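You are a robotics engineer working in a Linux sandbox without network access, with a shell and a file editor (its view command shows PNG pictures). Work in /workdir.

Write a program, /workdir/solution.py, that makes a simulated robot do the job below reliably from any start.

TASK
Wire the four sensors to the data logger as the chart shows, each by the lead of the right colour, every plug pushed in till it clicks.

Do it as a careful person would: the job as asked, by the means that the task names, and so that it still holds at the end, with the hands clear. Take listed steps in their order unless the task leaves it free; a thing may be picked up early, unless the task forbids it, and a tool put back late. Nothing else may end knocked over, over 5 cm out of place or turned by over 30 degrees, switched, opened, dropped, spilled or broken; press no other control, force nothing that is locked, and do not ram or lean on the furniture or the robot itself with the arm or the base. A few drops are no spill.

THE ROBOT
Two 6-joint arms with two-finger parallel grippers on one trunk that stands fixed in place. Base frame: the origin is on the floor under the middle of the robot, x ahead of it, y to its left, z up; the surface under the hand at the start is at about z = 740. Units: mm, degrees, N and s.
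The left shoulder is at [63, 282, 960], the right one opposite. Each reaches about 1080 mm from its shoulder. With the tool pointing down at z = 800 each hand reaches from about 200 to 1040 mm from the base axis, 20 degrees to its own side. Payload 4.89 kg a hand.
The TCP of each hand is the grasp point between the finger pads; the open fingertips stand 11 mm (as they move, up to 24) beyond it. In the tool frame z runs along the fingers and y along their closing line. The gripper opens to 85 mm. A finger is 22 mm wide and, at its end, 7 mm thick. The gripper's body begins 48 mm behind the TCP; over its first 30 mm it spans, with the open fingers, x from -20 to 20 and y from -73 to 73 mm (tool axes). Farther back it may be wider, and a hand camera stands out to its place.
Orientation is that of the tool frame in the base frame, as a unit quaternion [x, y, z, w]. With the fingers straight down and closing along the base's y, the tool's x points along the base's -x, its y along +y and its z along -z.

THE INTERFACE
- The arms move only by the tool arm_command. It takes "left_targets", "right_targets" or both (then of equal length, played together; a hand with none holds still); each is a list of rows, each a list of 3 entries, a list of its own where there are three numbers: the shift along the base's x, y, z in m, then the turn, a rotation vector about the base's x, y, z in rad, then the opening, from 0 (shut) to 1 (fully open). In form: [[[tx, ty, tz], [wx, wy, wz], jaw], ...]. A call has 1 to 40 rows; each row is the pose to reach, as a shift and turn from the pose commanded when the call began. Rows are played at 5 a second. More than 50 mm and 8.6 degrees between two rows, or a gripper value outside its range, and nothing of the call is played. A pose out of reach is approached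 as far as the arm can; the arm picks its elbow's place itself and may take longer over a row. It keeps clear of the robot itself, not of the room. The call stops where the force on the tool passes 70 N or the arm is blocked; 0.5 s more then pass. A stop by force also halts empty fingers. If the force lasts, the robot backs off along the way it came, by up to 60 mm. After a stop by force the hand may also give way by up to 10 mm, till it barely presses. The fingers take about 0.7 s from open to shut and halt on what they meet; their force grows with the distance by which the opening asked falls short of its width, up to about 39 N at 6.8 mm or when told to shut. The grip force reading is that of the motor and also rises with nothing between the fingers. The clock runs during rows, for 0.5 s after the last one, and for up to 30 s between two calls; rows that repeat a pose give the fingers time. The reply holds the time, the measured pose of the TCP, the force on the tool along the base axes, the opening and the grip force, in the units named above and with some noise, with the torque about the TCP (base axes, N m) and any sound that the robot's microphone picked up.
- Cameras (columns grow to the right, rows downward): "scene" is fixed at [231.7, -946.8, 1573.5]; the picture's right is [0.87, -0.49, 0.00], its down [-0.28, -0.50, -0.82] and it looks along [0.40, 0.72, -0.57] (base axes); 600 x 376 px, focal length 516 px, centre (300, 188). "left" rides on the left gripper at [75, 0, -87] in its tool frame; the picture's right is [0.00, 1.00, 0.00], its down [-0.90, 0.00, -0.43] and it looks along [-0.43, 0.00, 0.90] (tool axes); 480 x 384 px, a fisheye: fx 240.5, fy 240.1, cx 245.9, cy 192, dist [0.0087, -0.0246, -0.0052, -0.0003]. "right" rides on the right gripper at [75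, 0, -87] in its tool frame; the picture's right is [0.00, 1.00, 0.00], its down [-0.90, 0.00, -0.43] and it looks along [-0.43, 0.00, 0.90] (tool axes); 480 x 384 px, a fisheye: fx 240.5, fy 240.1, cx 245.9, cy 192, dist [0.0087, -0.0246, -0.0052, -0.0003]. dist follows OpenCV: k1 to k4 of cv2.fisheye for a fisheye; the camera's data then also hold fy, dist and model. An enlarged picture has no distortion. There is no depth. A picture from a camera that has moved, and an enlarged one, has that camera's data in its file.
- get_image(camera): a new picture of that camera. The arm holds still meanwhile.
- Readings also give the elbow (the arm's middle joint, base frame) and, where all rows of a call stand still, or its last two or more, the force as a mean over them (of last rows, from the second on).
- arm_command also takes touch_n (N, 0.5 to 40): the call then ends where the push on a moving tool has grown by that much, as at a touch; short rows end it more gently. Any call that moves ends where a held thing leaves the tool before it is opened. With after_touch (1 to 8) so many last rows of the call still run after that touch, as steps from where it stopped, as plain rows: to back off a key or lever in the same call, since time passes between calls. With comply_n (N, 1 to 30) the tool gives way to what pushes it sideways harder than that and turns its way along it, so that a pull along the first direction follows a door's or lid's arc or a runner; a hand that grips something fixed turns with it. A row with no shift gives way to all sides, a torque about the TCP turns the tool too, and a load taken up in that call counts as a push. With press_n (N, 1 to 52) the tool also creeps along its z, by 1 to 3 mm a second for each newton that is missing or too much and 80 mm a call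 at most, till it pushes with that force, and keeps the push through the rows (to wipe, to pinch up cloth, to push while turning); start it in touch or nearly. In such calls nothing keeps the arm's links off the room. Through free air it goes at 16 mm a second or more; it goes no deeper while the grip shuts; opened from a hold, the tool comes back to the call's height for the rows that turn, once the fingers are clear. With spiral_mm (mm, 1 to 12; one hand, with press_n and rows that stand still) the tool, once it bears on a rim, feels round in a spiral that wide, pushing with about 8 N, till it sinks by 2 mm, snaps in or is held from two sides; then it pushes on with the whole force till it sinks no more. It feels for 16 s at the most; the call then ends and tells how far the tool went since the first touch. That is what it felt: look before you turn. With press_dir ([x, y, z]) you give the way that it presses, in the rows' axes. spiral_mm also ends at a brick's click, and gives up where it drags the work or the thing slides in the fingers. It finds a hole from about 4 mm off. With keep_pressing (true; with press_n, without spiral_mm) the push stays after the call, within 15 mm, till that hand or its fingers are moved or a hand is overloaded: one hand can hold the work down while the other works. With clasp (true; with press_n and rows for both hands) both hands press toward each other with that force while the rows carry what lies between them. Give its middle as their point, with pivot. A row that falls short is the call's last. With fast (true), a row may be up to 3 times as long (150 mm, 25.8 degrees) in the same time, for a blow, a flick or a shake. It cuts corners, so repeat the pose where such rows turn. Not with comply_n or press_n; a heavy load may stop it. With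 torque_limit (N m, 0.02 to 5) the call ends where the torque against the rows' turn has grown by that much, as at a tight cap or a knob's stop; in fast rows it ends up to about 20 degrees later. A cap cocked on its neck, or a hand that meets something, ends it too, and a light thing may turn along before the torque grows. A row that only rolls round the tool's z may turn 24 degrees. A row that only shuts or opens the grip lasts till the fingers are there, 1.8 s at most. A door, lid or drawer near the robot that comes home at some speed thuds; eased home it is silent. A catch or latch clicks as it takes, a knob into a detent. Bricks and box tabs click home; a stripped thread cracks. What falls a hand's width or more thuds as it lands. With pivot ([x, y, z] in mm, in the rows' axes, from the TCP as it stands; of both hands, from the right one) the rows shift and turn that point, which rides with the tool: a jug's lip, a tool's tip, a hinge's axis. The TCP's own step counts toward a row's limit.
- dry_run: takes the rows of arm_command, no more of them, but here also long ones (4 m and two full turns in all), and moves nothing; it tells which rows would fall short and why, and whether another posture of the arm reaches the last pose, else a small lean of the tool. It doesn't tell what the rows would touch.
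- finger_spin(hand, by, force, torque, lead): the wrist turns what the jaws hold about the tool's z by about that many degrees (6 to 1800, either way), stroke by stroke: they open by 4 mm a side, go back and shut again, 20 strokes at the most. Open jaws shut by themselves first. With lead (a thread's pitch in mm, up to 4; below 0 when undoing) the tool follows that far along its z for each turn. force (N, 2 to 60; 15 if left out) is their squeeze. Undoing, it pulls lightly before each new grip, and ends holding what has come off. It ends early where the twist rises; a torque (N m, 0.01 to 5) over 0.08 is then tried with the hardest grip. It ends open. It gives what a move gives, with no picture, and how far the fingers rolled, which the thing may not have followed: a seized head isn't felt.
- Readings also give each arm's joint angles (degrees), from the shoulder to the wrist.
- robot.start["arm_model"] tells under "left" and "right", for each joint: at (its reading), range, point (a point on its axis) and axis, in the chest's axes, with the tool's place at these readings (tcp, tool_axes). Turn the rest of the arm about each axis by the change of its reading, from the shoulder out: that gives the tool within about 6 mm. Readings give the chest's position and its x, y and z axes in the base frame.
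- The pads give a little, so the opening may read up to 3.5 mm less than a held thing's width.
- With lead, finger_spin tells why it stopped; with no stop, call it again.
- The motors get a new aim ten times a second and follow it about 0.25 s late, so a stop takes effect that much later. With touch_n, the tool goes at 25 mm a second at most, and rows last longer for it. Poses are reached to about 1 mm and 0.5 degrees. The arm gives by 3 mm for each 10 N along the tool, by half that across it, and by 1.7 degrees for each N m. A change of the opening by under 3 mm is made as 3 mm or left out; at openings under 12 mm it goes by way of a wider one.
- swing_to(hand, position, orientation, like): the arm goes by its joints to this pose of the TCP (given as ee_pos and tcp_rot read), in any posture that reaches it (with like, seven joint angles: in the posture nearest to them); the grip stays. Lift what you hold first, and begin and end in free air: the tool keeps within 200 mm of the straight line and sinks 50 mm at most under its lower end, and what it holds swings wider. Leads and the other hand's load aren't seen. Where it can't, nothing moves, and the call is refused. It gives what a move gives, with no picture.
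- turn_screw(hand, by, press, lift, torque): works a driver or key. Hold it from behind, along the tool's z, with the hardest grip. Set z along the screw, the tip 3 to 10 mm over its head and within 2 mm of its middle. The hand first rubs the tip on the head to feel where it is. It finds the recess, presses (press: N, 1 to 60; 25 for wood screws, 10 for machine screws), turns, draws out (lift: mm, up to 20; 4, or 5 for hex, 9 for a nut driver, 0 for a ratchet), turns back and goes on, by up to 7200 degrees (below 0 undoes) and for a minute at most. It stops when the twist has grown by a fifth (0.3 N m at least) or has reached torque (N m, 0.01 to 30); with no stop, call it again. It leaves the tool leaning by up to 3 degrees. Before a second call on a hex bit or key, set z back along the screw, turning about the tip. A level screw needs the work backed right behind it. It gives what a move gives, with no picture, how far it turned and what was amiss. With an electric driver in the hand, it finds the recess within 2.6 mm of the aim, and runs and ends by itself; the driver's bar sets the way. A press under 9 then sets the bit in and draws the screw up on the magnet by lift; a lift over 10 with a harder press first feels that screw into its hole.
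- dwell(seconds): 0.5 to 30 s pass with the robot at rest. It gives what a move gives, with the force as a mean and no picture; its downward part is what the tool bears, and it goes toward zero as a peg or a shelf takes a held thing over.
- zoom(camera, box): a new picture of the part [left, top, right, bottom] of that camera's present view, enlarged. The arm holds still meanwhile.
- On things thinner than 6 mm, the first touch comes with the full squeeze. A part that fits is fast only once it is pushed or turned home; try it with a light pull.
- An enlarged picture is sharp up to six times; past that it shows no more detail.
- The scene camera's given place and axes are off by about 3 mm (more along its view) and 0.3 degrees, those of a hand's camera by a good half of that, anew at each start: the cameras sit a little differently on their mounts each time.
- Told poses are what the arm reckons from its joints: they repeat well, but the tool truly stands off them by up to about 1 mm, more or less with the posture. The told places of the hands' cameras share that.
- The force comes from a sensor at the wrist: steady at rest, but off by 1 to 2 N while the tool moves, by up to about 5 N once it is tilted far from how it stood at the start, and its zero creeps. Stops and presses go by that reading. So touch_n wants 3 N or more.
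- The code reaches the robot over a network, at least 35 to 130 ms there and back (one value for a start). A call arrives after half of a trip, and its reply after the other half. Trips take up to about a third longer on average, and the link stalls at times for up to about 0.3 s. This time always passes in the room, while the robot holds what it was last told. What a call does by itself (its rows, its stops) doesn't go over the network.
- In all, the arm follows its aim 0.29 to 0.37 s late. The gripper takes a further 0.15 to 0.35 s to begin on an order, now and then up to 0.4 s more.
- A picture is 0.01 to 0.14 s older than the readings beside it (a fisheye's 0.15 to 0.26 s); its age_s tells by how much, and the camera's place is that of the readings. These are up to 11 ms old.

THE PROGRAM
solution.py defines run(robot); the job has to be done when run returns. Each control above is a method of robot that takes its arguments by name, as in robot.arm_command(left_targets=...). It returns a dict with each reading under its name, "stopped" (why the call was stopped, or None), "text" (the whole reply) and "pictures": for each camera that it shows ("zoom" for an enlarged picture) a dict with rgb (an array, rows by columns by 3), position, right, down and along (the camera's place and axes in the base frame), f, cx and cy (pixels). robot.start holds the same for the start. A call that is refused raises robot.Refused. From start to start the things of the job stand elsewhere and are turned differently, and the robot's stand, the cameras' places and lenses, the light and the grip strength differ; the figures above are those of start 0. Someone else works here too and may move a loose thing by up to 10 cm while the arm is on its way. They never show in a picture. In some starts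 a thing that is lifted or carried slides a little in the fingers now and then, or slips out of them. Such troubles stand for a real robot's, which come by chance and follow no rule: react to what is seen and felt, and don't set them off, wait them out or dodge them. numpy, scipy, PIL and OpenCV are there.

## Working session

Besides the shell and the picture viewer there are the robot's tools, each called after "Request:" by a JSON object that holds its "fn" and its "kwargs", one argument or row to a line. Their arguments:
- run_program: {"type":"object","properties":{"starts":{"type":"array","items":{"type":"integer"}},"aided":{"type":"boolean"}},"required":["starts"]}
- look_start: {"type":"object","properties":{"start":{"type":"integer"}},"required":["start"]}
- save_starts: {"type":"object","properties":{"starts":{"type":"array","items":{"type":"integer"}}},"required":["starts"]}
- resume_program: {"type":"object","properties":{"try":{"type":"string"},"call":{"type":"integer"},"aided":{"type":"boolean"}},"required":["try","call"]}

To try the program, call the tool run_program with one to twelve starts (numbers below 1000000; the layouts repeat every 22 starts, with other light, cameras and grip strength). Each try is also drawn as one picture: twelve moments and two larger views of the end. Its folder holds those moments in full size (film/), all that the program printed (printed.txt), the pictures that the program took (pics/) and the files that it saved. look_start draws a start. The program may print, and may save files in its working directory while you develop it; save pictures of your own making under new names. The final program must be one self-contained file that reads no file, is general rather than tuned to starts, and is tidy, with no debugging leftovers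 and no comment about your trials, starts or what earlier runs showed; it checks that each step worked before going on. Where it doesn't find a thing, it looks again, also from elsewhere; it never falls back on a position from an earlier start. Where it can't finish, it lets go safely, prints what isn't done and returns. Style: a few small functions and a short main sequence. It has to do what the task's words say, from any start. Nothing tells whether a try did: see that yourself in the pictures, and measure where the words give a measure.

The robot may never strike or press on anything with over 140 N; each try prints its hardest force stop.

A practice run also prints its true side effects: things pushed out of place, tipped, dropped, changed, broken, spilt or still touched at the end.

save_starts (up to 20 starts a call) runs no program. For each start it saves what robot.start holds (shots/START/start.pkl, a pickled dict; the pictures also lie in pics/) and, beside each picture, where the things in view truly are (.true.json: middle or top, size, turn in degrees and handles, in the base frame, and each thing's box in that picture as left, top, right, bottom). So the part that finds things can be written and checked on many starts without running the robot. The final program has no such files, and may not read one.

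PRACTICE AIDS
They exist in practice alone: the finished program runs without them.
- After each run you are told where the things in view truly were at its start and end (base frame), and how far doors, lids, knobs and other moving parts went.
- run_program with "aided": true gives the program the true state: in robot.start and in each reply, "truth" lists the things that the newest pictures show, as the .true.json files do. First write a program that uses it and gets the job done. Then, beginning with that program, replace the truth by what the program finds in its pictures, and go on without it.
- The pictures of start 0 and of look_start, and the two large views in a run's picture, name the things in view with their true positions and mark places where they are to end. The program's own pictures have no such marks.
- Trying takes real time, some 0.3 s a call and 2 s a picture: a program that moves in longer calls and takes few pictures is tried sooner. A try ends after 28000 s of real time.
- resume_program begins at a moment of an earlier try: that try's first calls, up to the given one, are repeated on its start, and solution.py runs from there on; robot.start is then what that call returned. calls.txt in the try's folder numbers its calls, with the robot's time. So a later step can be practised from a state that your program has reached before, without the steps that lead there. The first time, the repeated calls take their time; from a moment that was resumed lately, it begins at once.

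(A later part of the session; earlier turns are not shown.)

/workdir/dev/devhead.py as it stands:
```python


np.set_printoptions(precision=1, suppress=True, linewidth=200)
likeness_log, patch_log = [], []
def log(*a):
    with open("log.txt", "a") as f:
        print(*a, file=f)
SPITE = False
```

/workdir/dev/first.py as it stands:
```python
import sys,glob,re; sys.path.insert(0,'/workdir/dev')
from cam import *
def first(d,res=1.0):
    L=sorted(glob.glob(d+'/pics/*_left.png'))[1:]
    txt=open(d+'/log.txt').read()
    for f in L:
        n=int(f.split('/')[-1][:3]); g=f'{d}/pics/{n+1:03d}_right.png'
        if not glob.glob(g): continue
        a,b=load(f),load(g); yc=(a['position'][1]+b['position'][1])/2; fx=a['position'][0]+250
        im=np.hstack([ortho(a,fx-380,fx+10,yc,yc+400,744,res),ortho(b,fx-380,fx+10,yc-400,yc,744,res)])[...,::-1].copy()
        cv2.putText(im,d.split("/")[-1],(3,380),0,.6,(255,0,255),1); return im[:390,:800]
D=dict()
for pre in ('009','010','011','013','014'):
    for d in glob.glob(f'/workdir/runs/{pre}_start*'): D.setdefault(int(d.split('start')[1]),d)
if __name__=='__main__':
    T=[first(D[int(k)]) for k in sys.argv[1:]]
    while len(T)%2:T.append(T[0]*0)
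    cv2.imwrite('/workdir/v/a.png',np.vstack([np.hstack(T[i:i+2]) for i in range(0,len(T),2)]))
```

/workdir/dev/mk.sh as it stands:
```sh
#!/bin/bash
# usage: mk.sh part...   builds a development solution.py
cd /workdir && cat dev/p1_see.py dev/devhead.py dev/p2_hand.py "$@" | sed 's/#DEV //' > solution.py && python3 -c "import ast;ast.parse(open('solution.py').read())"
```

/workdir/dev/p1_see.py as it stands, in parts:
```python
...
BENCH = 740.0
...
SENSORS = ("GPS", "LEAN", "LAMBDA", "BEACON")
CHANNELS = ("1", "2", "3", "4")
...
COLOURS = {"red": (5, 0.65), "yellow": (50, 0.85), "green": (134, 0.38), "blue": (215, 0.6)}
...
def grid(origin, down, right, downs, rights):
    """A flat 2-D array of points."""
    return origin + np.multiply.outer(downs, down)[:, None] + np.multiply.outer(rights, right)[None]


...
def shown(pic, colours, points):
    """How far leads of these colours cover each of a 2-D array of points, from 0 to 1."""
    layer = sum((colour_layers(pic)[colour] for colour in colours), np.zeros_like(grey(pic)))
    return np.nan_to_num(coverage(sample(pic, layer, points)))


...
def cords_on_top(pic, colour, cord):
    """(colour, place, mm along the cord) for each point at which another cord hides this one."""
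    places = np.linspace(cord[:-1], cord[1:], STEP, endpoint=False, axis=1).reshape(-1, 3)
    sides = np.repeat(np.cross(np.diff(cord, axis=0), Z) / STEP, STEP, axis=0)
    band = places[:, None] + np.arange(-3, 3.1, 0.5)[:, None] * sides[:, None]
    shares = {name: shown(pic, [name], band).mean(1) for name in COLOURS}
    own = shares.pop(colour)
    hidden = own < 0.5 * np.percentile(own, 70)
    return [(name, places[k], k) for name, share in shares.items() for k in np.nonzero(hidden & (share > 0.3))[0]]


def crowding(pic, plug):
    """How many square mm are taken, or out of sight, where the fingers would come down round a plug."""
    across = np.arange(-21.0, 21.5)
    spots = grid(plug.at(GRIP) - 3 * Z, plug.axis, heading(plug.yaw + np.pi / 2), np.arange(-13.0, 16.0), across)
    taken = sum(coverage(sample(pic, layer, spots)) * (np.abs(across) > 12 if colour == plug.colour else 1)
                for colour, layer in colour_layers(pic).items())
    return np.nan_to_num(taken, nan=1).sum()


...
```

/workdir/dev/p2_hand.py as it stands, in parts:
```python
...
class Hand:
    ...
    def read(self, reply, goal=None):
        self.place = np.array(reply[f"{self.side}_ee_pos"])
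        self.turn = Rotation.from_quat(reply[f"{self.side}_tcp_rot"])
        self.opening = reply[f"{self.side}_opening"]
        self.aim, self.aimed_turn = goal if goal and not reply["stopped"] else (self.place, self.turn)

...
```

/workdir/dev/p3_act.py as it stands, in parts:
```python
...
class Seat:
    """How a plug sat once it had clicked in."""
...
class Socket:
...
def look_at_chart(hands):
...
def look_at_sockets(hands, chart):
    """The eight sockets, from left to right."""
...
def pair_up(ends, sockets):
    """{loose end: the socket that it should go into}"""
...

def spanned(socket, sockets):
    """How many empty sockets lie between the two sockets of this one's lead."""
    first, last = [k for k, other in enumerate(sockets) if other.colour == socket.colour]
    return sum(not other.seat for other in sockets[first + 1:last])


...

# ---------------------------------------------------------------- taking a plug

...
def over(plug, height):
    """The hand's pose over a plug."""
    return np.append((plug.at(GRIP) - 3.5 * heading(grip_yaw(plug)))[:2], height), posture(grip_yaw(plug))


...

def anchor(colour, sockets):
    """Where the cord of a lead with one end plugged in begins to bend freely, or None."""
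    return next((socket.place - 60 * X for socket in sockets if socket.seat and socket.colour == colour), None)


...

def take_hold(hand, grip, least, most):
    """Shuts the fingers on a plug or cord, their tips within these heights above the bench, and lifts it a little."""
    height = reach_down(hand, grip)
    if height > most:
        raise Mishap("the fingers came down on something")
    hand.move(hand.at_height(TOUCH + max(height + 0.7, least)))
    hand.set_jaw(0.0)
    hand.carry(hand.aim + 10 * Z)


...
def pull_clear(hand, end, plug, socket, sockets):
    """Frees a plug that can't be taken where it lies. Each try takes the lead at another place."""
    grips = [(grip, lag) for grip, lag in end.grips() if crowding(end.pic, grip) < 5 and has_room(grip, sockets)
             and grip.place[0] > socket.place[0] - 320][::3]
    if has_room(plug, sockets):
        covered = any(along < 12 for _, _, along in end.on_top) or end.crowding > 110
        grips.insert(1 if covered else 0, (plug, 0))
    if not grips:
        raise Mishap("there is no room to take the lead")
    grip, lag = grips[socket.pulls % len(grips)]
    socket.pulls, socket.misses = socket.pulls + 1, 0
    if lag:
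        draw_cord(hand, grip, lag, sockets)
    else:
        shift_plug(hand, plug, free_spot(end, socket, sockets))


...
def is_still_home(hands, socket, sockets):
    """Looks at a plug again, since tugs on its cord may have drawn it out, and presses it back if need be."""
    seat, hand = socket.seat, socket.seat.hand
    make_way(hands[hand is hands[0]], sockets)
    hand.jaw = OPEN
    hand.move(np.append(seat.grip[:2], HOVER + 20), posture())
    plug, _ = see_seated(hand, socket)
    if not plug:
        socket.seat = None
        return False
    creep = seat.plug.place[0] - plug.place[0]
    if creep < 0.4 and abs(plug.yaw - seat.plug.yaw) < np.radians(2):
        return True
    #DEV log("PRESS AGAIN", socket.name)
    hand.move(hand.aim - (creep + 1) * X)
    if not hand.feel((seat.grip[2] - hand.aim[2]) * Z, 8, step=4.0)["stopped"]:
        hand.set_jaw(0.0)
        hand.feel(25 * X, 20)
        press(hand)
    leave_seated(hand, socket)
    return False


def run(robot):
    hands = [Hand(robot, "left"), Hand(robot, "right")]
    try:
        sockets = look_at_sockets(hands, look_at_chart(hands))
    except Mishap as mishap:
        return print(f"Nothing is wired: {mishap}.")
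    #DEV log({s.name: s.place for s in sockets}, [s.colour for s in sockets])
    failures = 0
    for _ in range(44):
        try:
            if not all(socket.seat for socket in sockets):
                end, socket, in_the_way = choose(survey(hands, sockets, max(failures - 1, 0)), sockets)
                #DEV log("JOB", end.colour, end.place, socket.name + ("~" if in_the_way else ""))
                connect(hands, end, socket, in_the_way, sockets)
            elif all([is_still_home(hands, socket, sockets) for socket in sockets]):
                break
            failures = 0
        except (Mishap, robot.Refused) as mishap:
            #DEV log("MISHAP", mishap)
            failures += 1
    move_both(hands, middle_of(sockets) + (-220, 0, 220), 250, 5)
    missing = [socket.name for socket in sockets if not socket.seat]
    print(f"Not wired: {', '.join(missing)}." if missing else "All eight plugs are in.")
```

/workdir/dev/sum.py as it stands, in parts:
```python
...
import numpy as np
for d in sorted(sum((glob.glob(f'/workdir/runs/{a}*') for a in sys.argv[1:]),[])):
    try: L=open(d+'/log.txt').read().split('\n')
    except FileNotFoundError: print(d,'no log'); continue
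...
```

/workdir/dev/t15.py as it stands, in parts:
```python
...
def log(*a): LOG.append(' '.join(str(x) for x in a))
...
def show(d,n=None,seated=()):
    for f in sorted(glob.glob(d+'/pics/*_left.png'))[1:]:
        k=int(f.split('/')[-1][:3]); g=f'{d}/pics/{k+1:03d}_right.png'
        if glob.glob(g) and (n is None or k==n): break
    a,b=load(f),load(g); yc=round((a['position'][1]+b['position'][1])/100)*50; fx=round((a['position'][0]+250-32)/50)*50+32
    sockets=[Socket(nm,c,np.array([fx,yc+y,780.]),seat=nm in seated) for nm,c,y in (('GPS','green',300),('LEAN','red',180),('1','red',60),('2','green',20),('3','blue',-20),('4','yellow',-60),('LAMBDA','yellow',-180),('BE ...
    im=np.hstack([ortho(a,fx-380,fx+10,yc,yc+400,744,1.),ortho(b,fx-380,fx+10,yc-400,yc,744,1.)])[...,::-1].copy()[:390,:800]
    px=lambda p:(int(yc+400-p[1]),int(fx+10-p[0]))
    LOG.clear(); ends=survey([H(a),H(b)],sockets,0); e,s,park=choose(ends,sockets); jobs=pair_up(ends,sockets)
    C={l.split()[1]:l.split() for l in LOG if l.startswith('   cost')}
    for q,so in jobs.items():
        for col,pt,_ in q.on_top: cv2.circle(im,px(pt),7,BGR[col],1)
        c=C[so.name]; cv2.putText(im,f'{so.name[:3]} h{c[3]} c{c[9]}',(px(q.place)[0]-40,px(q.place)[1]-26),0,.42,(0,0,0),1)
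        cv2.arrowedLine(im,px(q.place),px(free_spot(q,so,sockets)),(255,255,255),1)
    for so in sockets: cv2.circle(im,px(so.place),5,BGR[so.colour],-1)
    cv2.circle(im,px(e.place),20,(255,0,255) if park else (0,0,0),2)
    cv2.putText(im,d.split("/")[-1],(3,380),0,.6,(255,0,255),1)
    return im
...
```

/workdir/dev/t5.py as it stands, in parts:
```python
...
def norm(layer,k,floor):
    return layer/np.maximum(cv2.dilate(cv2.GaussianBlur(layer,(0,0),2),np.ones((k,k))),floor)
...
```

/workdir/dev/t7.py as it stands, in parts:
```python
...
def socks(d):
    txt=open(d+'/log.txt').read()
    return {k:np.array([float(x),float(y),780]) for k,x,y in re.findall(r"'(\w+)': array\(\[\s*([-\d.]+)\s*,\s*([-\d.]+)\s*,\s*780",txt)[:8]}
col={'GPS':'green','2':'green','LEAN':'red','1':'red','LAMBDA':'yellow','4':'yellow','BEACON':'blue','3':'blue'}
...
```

View /workdir/v/a.png

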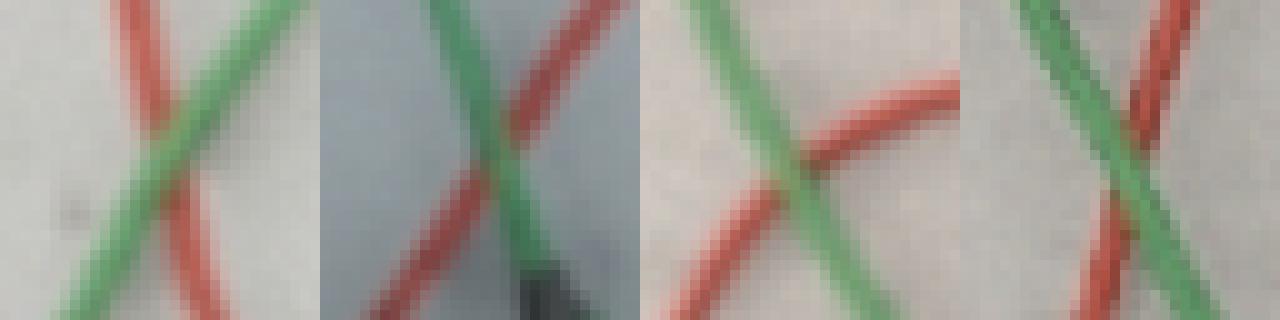

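```bash
cd /workdir/dev; python3 - <<'EOF'
s=open('p1_see.py').read()
def rep(a,b):
    global s
    assert s.count(a)==1,a
    s=s.replace(a,b)
a=s.index('    band = places[:, None] + np.arange(-3'); b=s.index('def crowding(')
s=s[:a]+'''    band = places[:, None] + np.arange(-9, 10)[:, None] * sides[:, None]
    own = shown(pic, [colour], band[:, 6:13]).mean(1)
    others = [other for other in COLOURS if other != colour]
    shares = ndimage.uniform_filter1d([shown(pic, [other], band).mean(1) for other in others], 11)
    hidden = (own < 0.4 * np.percentile(own, 70)) & (shares.max(0) > 0.08)
    return [(others[shares[:, k].argmax()], places[k], k) for k in np.nonzero(hidden)[0]]


'''+s[b:]
open('p1_see.py','w').write(s)
s=open('p3_act.py').read()
a=s.index('def spanned('); b=s.index('# ---------------------------------------------------------------- taking a plug')
c=s.index('def anchor('); d=s.index('def take_hold(')
s=s[:a]+'''def waiting(socket, sockets):
    """For a channel, how many empty sockets its lead would arch over."""
    first, last = [k for k, other in enumerate(sockets) if other.colour == socket.colour]
    return sum(not other.seat for other in sockets[first + 1:last]) if socket.name in CHANNELS else 0


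def upset(end, socket, colour, place):
    """From 0 to 1, how surely plugging an end in would drag along, or cover, a loose plug of that colour and place."""
    def near(distance):
        return np.interp(distance, (70, 200), (1, 0))

    dragged = [near(along) * near(np.linalg.norm(crossing - place)) for top, crossing, along in end.on_top if top == colour]
    straight = socket.place - 90 * X
    cord = np.vstack([np.linspace(socket.place, straight, 20), np.linspace(straight, end.bend, 40)])
    return max([np.interp(np.linalg.norm((cord - place)[:, :2], axis=1).min(), (22, 50), (1, 0)), *dragged])


def anchor(colour, sockets):
    """Where the cord of a lead with one end plugged in begins to bend freely, or None."""
    return next((socket.place - 60 * X for socket in sockets if socket.seat and socket.colour == colour), None)


def free_spot(end, socket, sockets):
    """A place near a plug that is clear of cords, also of those to come, and the cost of getting it there."""
    places = grid(end.place * Y + socket.place * X + BENCH * Z, X, Y, np.arange(-280, -70, 2.0), np.arange(-190, 190, 2.0))
    room = ndimage.distance_transform_edt(shown(end.pic, set(COLOURS) - {end.colour}, places) < 0.3, 2.0)
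    places, room = places[::4, ::4].reshape(-1, 3), room[::4, ::4].ravel()
    home = next(other for other in sockets if other.colour == end.colour and other.name in SENSORS)
    cost = np.linalg.norm(places - end.place, axis=1) / 5 + np.abs(places[:, 1] - home.place[1]) / 7 - np.minimum(room, 40)
    cost += np.maximum(np.abs(socket.place[0] - 165 - places[:, 0]) - 70, 0)
    cost += np.max([np.interp(np.abs(places[:, 1] - other.place[1]), (25, 55), (30, 0))
                    for other in sockets if other is not socket], axis=0)
    barriers = {top for top, _, _ in end.on_top} | {other.colour for other in sockets if other.seat}
    for colour in set(COLOURS) - {end.colour}:
        cost += 15 * shown(end.pic, [colour], np.linspace(places, end.bend, 100, axis=1)[:, :80]).max(1)
        if colour in barriers:
            cost += 35 * shown(end.pic, [colour], np.linspace(places, end.place, 100, axis=1)[:, :85]).max(1)
    if anchor(end.colour, sockets) is not None:
        cost += np.maximum(np.linalg.norm(places - anchor(end.colour, sockets), axis=1) - 290, 0)
    return places[cost.argmin()], cost.min()


def best_to_park(jobs, sockets):
    """The loose end that is most easily moved out of the way of another that is due, or None."""
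    costs = {}
    for end, socket in jobs.items():
        due = [job for job in jobs.items() if job[0] is not end and not waiting(job[1], sockets)]
        hindered = [job for job in due if upset(*job, end.colour, end.place) > 0.4]
        if hindered and end.crowding < 5 and socket.pulls + socket.misses < 2:
            spot, cost = free_spot(end, socket, sockets)
            if any(upset(*job, end.colour, spot) < 0.3 for job in hindered):
                costs[end] = cost
    return min(costs, key=costs.get, default=None)


def choose(ends, sockets):
    """The next loose end, its socket, and whether it is only to be moved out of another's way.

    Inner leads go before those that arch over them; ends that lie free, on top and near go before the rest.
    """
    jobs = pair_up(ends, sockets)
    harm = {end: sum(upset(end, jobs[end], other.colour, other.place) for other in jobs if other is not end) for end in jobs}

    def cost(end):
        socket = jobs[end]
        far = np.linalg.norm(end.place - socket.place) / 150
        #DEV log("   cost", socket.name, "harm", round(harm[end], 2), "far", round(far, 2), "wait", waiting(socket, sockets), "crowd", round(end.crowding))
        #DEV if SPITE: return -harm[end] - min(end.crowding, 30) + 2 * socket.misses + 12 * waiting(socket, sockets)
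        return 12 * waiting(socket, sockets) + 4 * harm[end] + far + min(end.crowding, 25) / 5 + socket.misses + socket.pulls / 2

    best = min(jobs, key=cost)
    #DEV if SPITE: return best, jobs[best], False
    parked = best_to_park(jobs, sockets) if harm[best] > 0.4 or best.crowding > 5 else None
    return parked or best, jobs[parked or best], bool(parked)


'''+s[b:c]+s[d:]
rep("free_spot(end, socket, sockets))\n","free_spot(end, socket, sockets)[0])\n")
open('p3_act.py','w').write(s)
EOF
./mk.sh dev/p3_act.py; sed -i 's/px(free_spot(q,so,sockets))/px(free_spot(q,so,sockets)[0])/' t15.py; python3 t15.py 0 9 10 14 13 21 20 16
```

```text
(no output)
```

View /workdir/v/a.png

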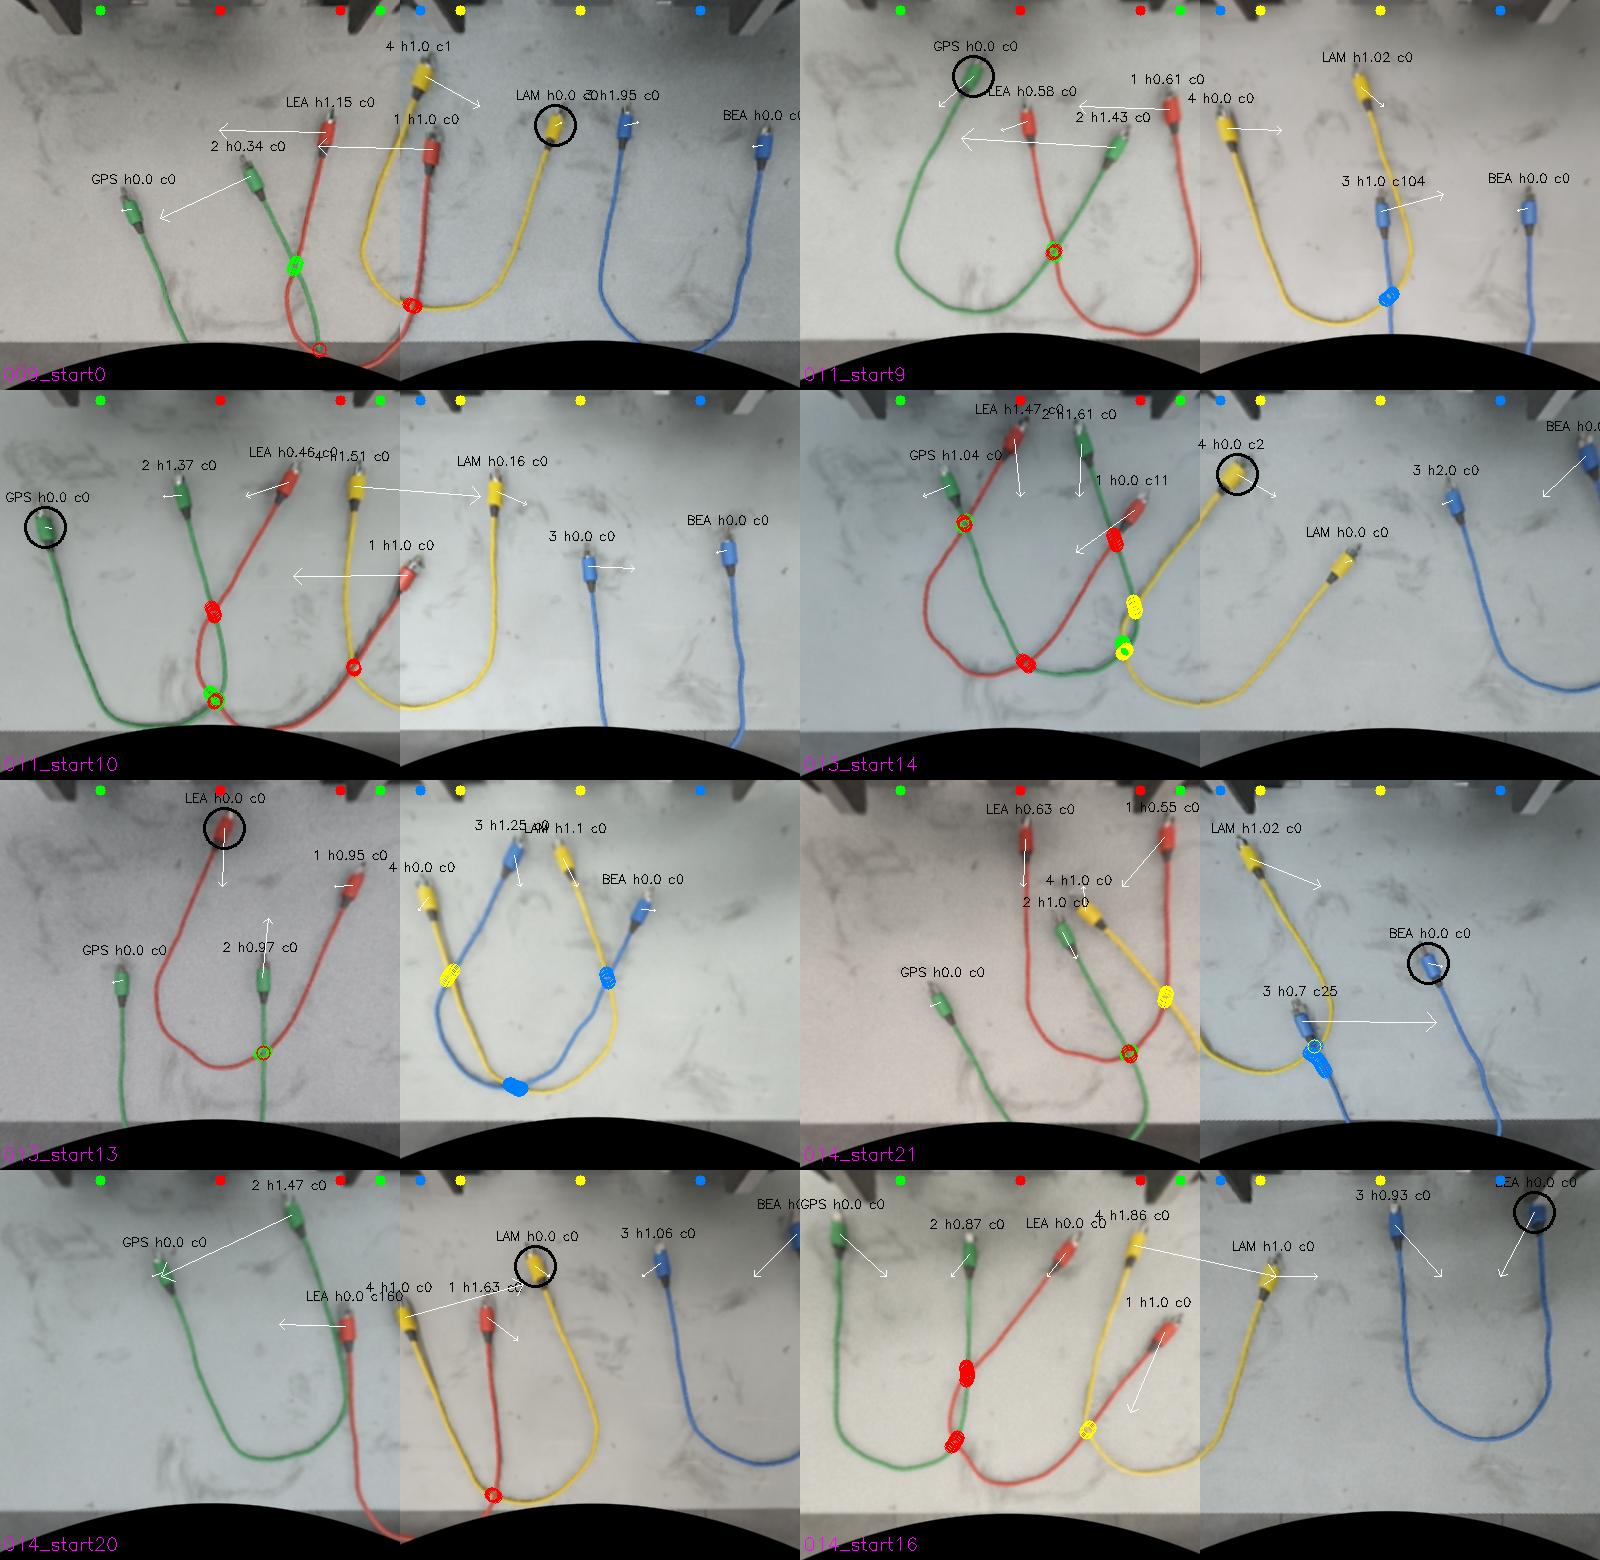

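```bash
cd /workdir/dev; python3 - <<'EOF'
s=open('p1_see.py').read()
def rep(a,b):
    global s
    assert s.count(a)==1,a
    s=s.replace(a,b)
a=s.index('    own = shown(pic, [colour], band[:, 6:13])'); b=s.index('def crowding(')
s=s[:a]+'''    others = [other for other in COLOURS if other != colour]
    hidden = shown(pic, others, band[:, 8:11]).mean(1) > 1.5 * shown(pic, [colour], band[:, 7:12]).mean(1) + 0.05
    shares = ndimage.uniform_filter1d([shown(pic, [other], band).mean(1) for other in others], 11)
    return [(others[shares[:, k].argmax()], places[k], k) for k in np.nonzero(hidden)[0]]


'''+s[b:]
open('p1_see.py','w').write(s)
s=open('p3_act.py').read()
rep("shown(end.pic, set(COLOURS) - {end.colour}, places) < 0.3","shown(end.pic, COLOURS, places) < 0.3")
open('p3_act.py','w').write(s)
EOF
./mk.sh dev/p3_act.py; python3 t15.py 0 9 10 14 13 21 20 16
```

```text
(no output)
```

View /workdir/v/a.png

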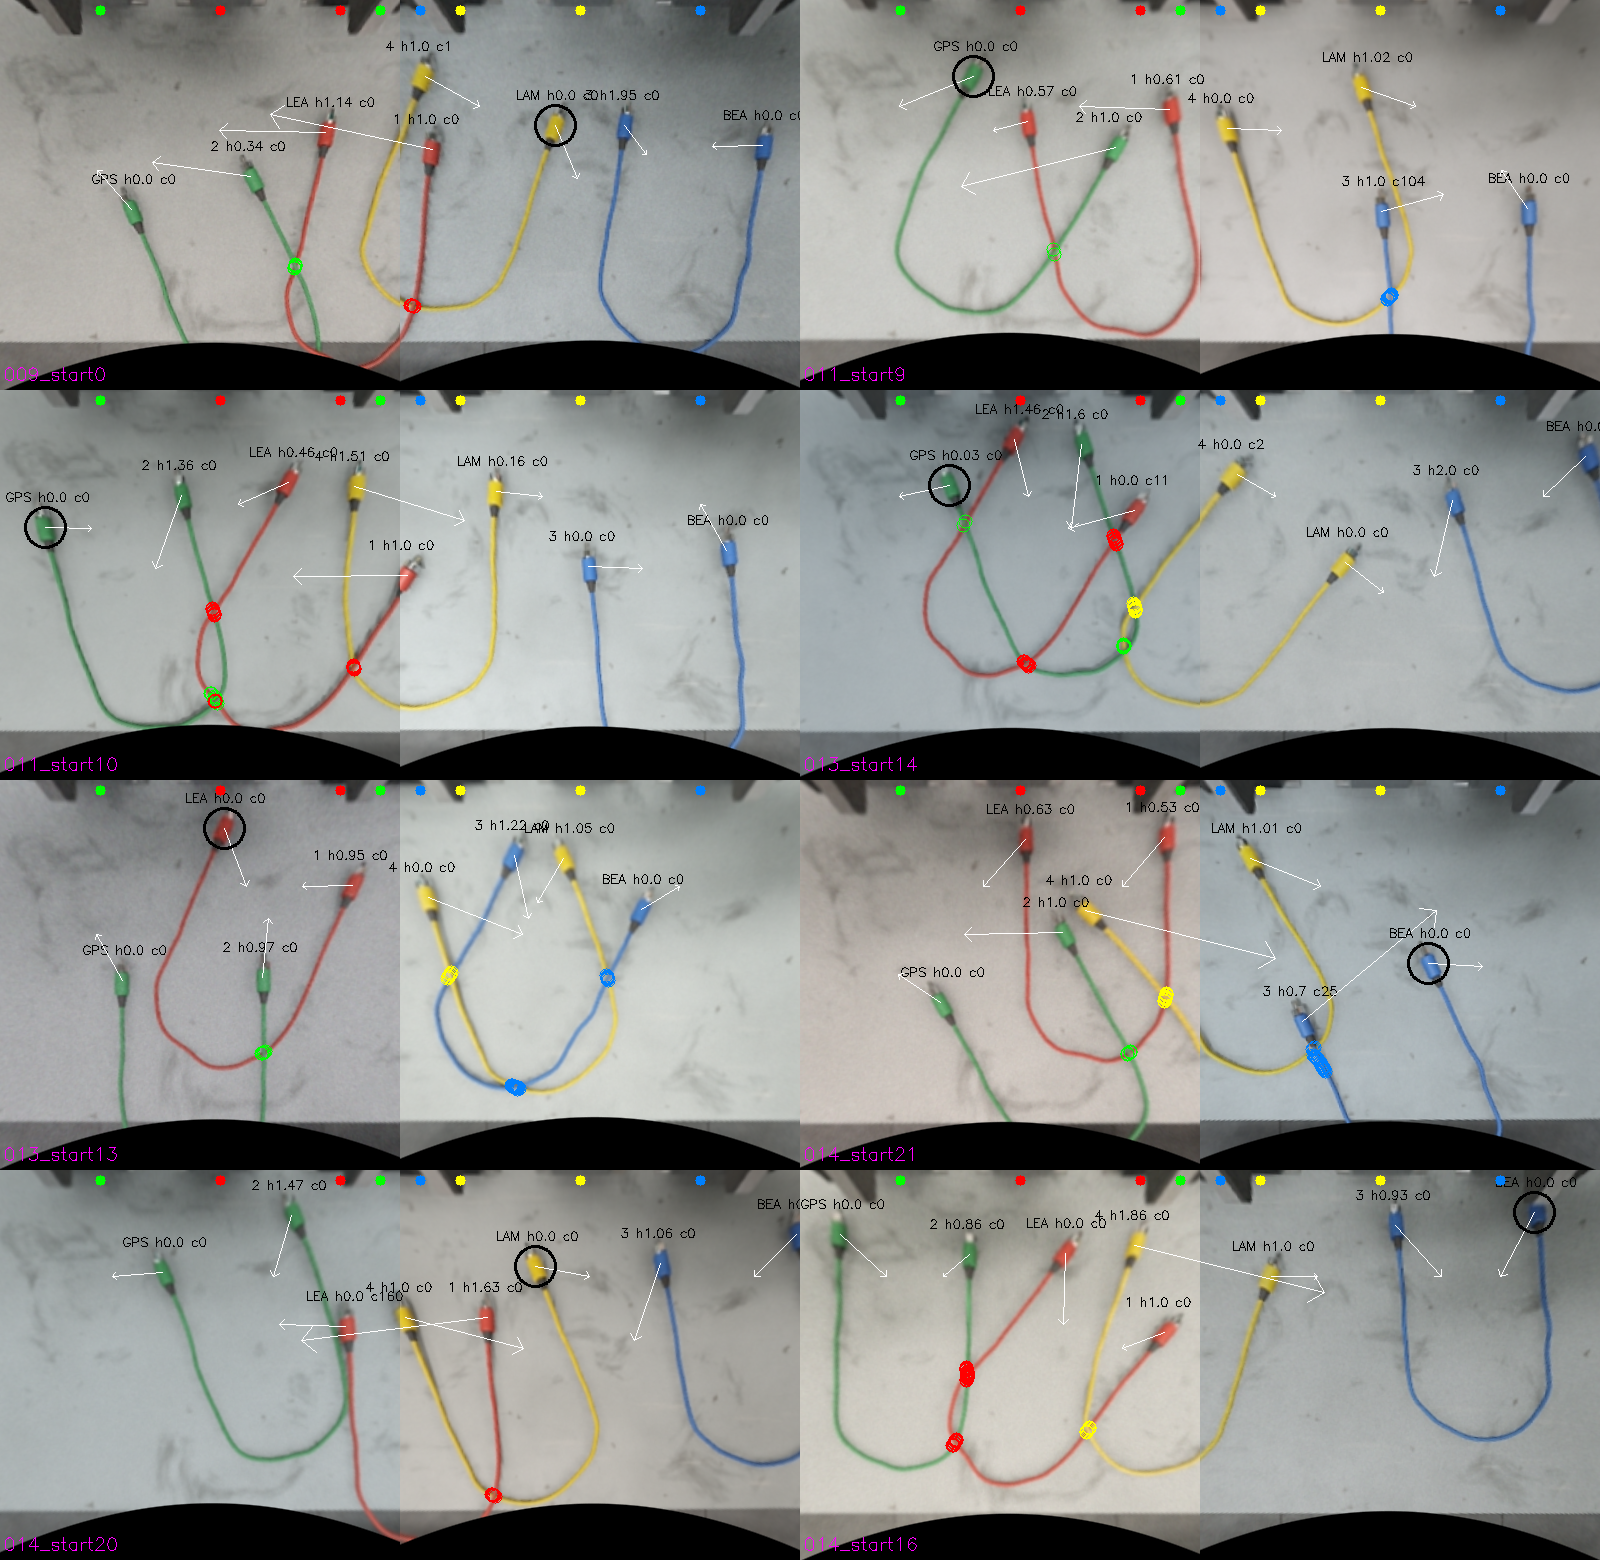

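```bash
cd /workdir/dev; python3 - <<'EOF'
s=open('p3_act.py').read()
def rep(a,b):
    global s
    assert s.count(a)==1,a
    s=s.replace(a,b)
rep('''    barriers = {top for top, _, _ in end.on_top} | {other.colour for other in sockets if other.seat}
    for colour in set(COLOURS) - {end.colour}:
        cost += 15 * shown(end.pic, [colour], np.linspace(places, end.bend, 100, axis=1)[:, :80]).max(1)
        if colour in barriers:
            cost += 35 * shown(end.pic, [colour], np.linspace(places, end.place, 100, axis=1)[:, :85]).max(1)
''','''    barriers = {end.colour} | {top for top, _, _ in end.on_top} | {other.colour for other in sockets if other.seat}
    ways, cords = np.linspace(places, end.place, 100, axis=1), np.linspace(places, end.bend, 100, axis=1)
    cost += 35 * (shown(end.pic, barriers, ways) * (np.linalg.norm(ways - end.place, axis=2) > 24)).max(1)
    cost += 15 * sum(shown(end.pic, [colour], cords[:, :80]).max(1) for colour in COLOURS if colour != end.colour)
''')
open('p3_act.py','w').write(s)
EOF
cat > res.py <<'EOF'
# usage: res.py RUN seated,names  -> dev solution that goes on from a state
import sys,re,subprocess
d='/workdir/runs/'+sys.argv[1]
line=[l for l in open(d+'/log.txt') if l.startswith("{'GPS'")][0]
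P={n:[float(v) for v in (x,y)]+[780.] for n,x,y in re.findall(r"'(\w+)': array\(\[\s*([-\d.]+)\s*,\s*([-\d.]+)",line)}
s=open('/workdir/dev/p3_act.py').read()
s=s.replace("sockets = look_at_sockets(hands, look_at_chart(hands))",f"""COL={{'GPS':'green','2':'green','LEAN':'red','1':'red','LAMBDA':'yellow','4':'yellow','BEACON':'blue','3':'blue'}}
        sockets = [Socket(n, COL[n], np.array(p)) for n, p in {P}.items()]
        for k, so in enumerate(sockets):
            if so.name in {sys.argv[2].split(',')}:
                so.seat = Seat(hands[k > 3], so.place + [-21, 0, 19.5], None, None)""")
s=s.replace('''    seat, hand = socket.seat, socket.seat.hand
''','''    seat, hand = socket.seat, socket.seat.hand
    if seat.pic is None: return True
''')
open('/workdir/dev/x3.py','w').write(s)
subprocess.run(['/workdir/dev/mk.sh','dev/x3.py'])
EOF
cd ..; grep -n -B3 -m1 -A0 "PULL" runs/013_start11/log.txt | cut -c1-100; grep "^both" runs/013_start11/log.txt | sed -n '9,12p'; grep "^both" runs/013_start14/log.txt | awk '{printf "%s ",$2}'; echo; awk '$2>290 && $2<330' runs/013_start11/calls.txt | tr '\n' ';'; python3 dev/res.py 013_start11 GPS,LEAN,1,2,3,LAMBDA,BEACON
```

```text
210-  l 313.0 [535.1 428.9 999.4] F [-1.1 -0.5  0.6] open 84.7  
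211-  r 315.1 [780.3  52.6 821.1] F [-0.1  0.7  0.7] open 24.5  
212-   close [808.   46.9 747. ] 6 0.71 184
213:PULL body [808.   46.9 747. ] 6 to [730.  -15.1 744. ]
both 260.7 [670.4 189.5 949.7] [ 669.7 -190.9  949. ] 
both 304.8 [670.  187.6 949.2] [ 670.3 -191.8  949.6] 
both 308.5 [735.4 197.9 909.4] [ 734.9 -101.3  908.9] 
both 325.1 [669.9 187.8 949.4] [ 669.9 -191.4  950.3] 
2.2 4.5 7.4 45.5 76.9 113.8 154.2 192.0 225.1 250.3 281.6 313.2 332.1 351.4 382.4 421.4 439.1 464.5 482.0 507.2 527.0 545.5 582.0 599.8 618.2 635.5 654.4 673.4 692.1 710.6 727.8 748.9 766.7 785.3 804.4 
160 291.1 s arm_command;161 291.2 s zoom;162 292.5 s arm_command;163 296.1 s arm_command;164 297.7 s arm_command;165 298.9 s arm_command;166 301.0 s arm_command;167 302.2 s arm_command;168 302.3 s zoom;169 304.8 s arm_command;170 304.9 s get_image;171 305.9 s get_image;172 308.5 s arm_command;173 308.6 s get_image;174 309.7 s get_image;175 313.0 s arm_command;176 313.1 s dry_run;177 315.1 s arm_command;178 315.2 s get_image;179 316.8 s arm_command;180 319.0 s arm_command;181 320.2 s arm_command;182 321.5 s arm_command;183 322.7 s arm_command;184 325.1 s arm_command;185 325.2 s get_image;186 326.3 s get_image;187 329.8 s arm_command;188 329.9 s dry_run;
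```

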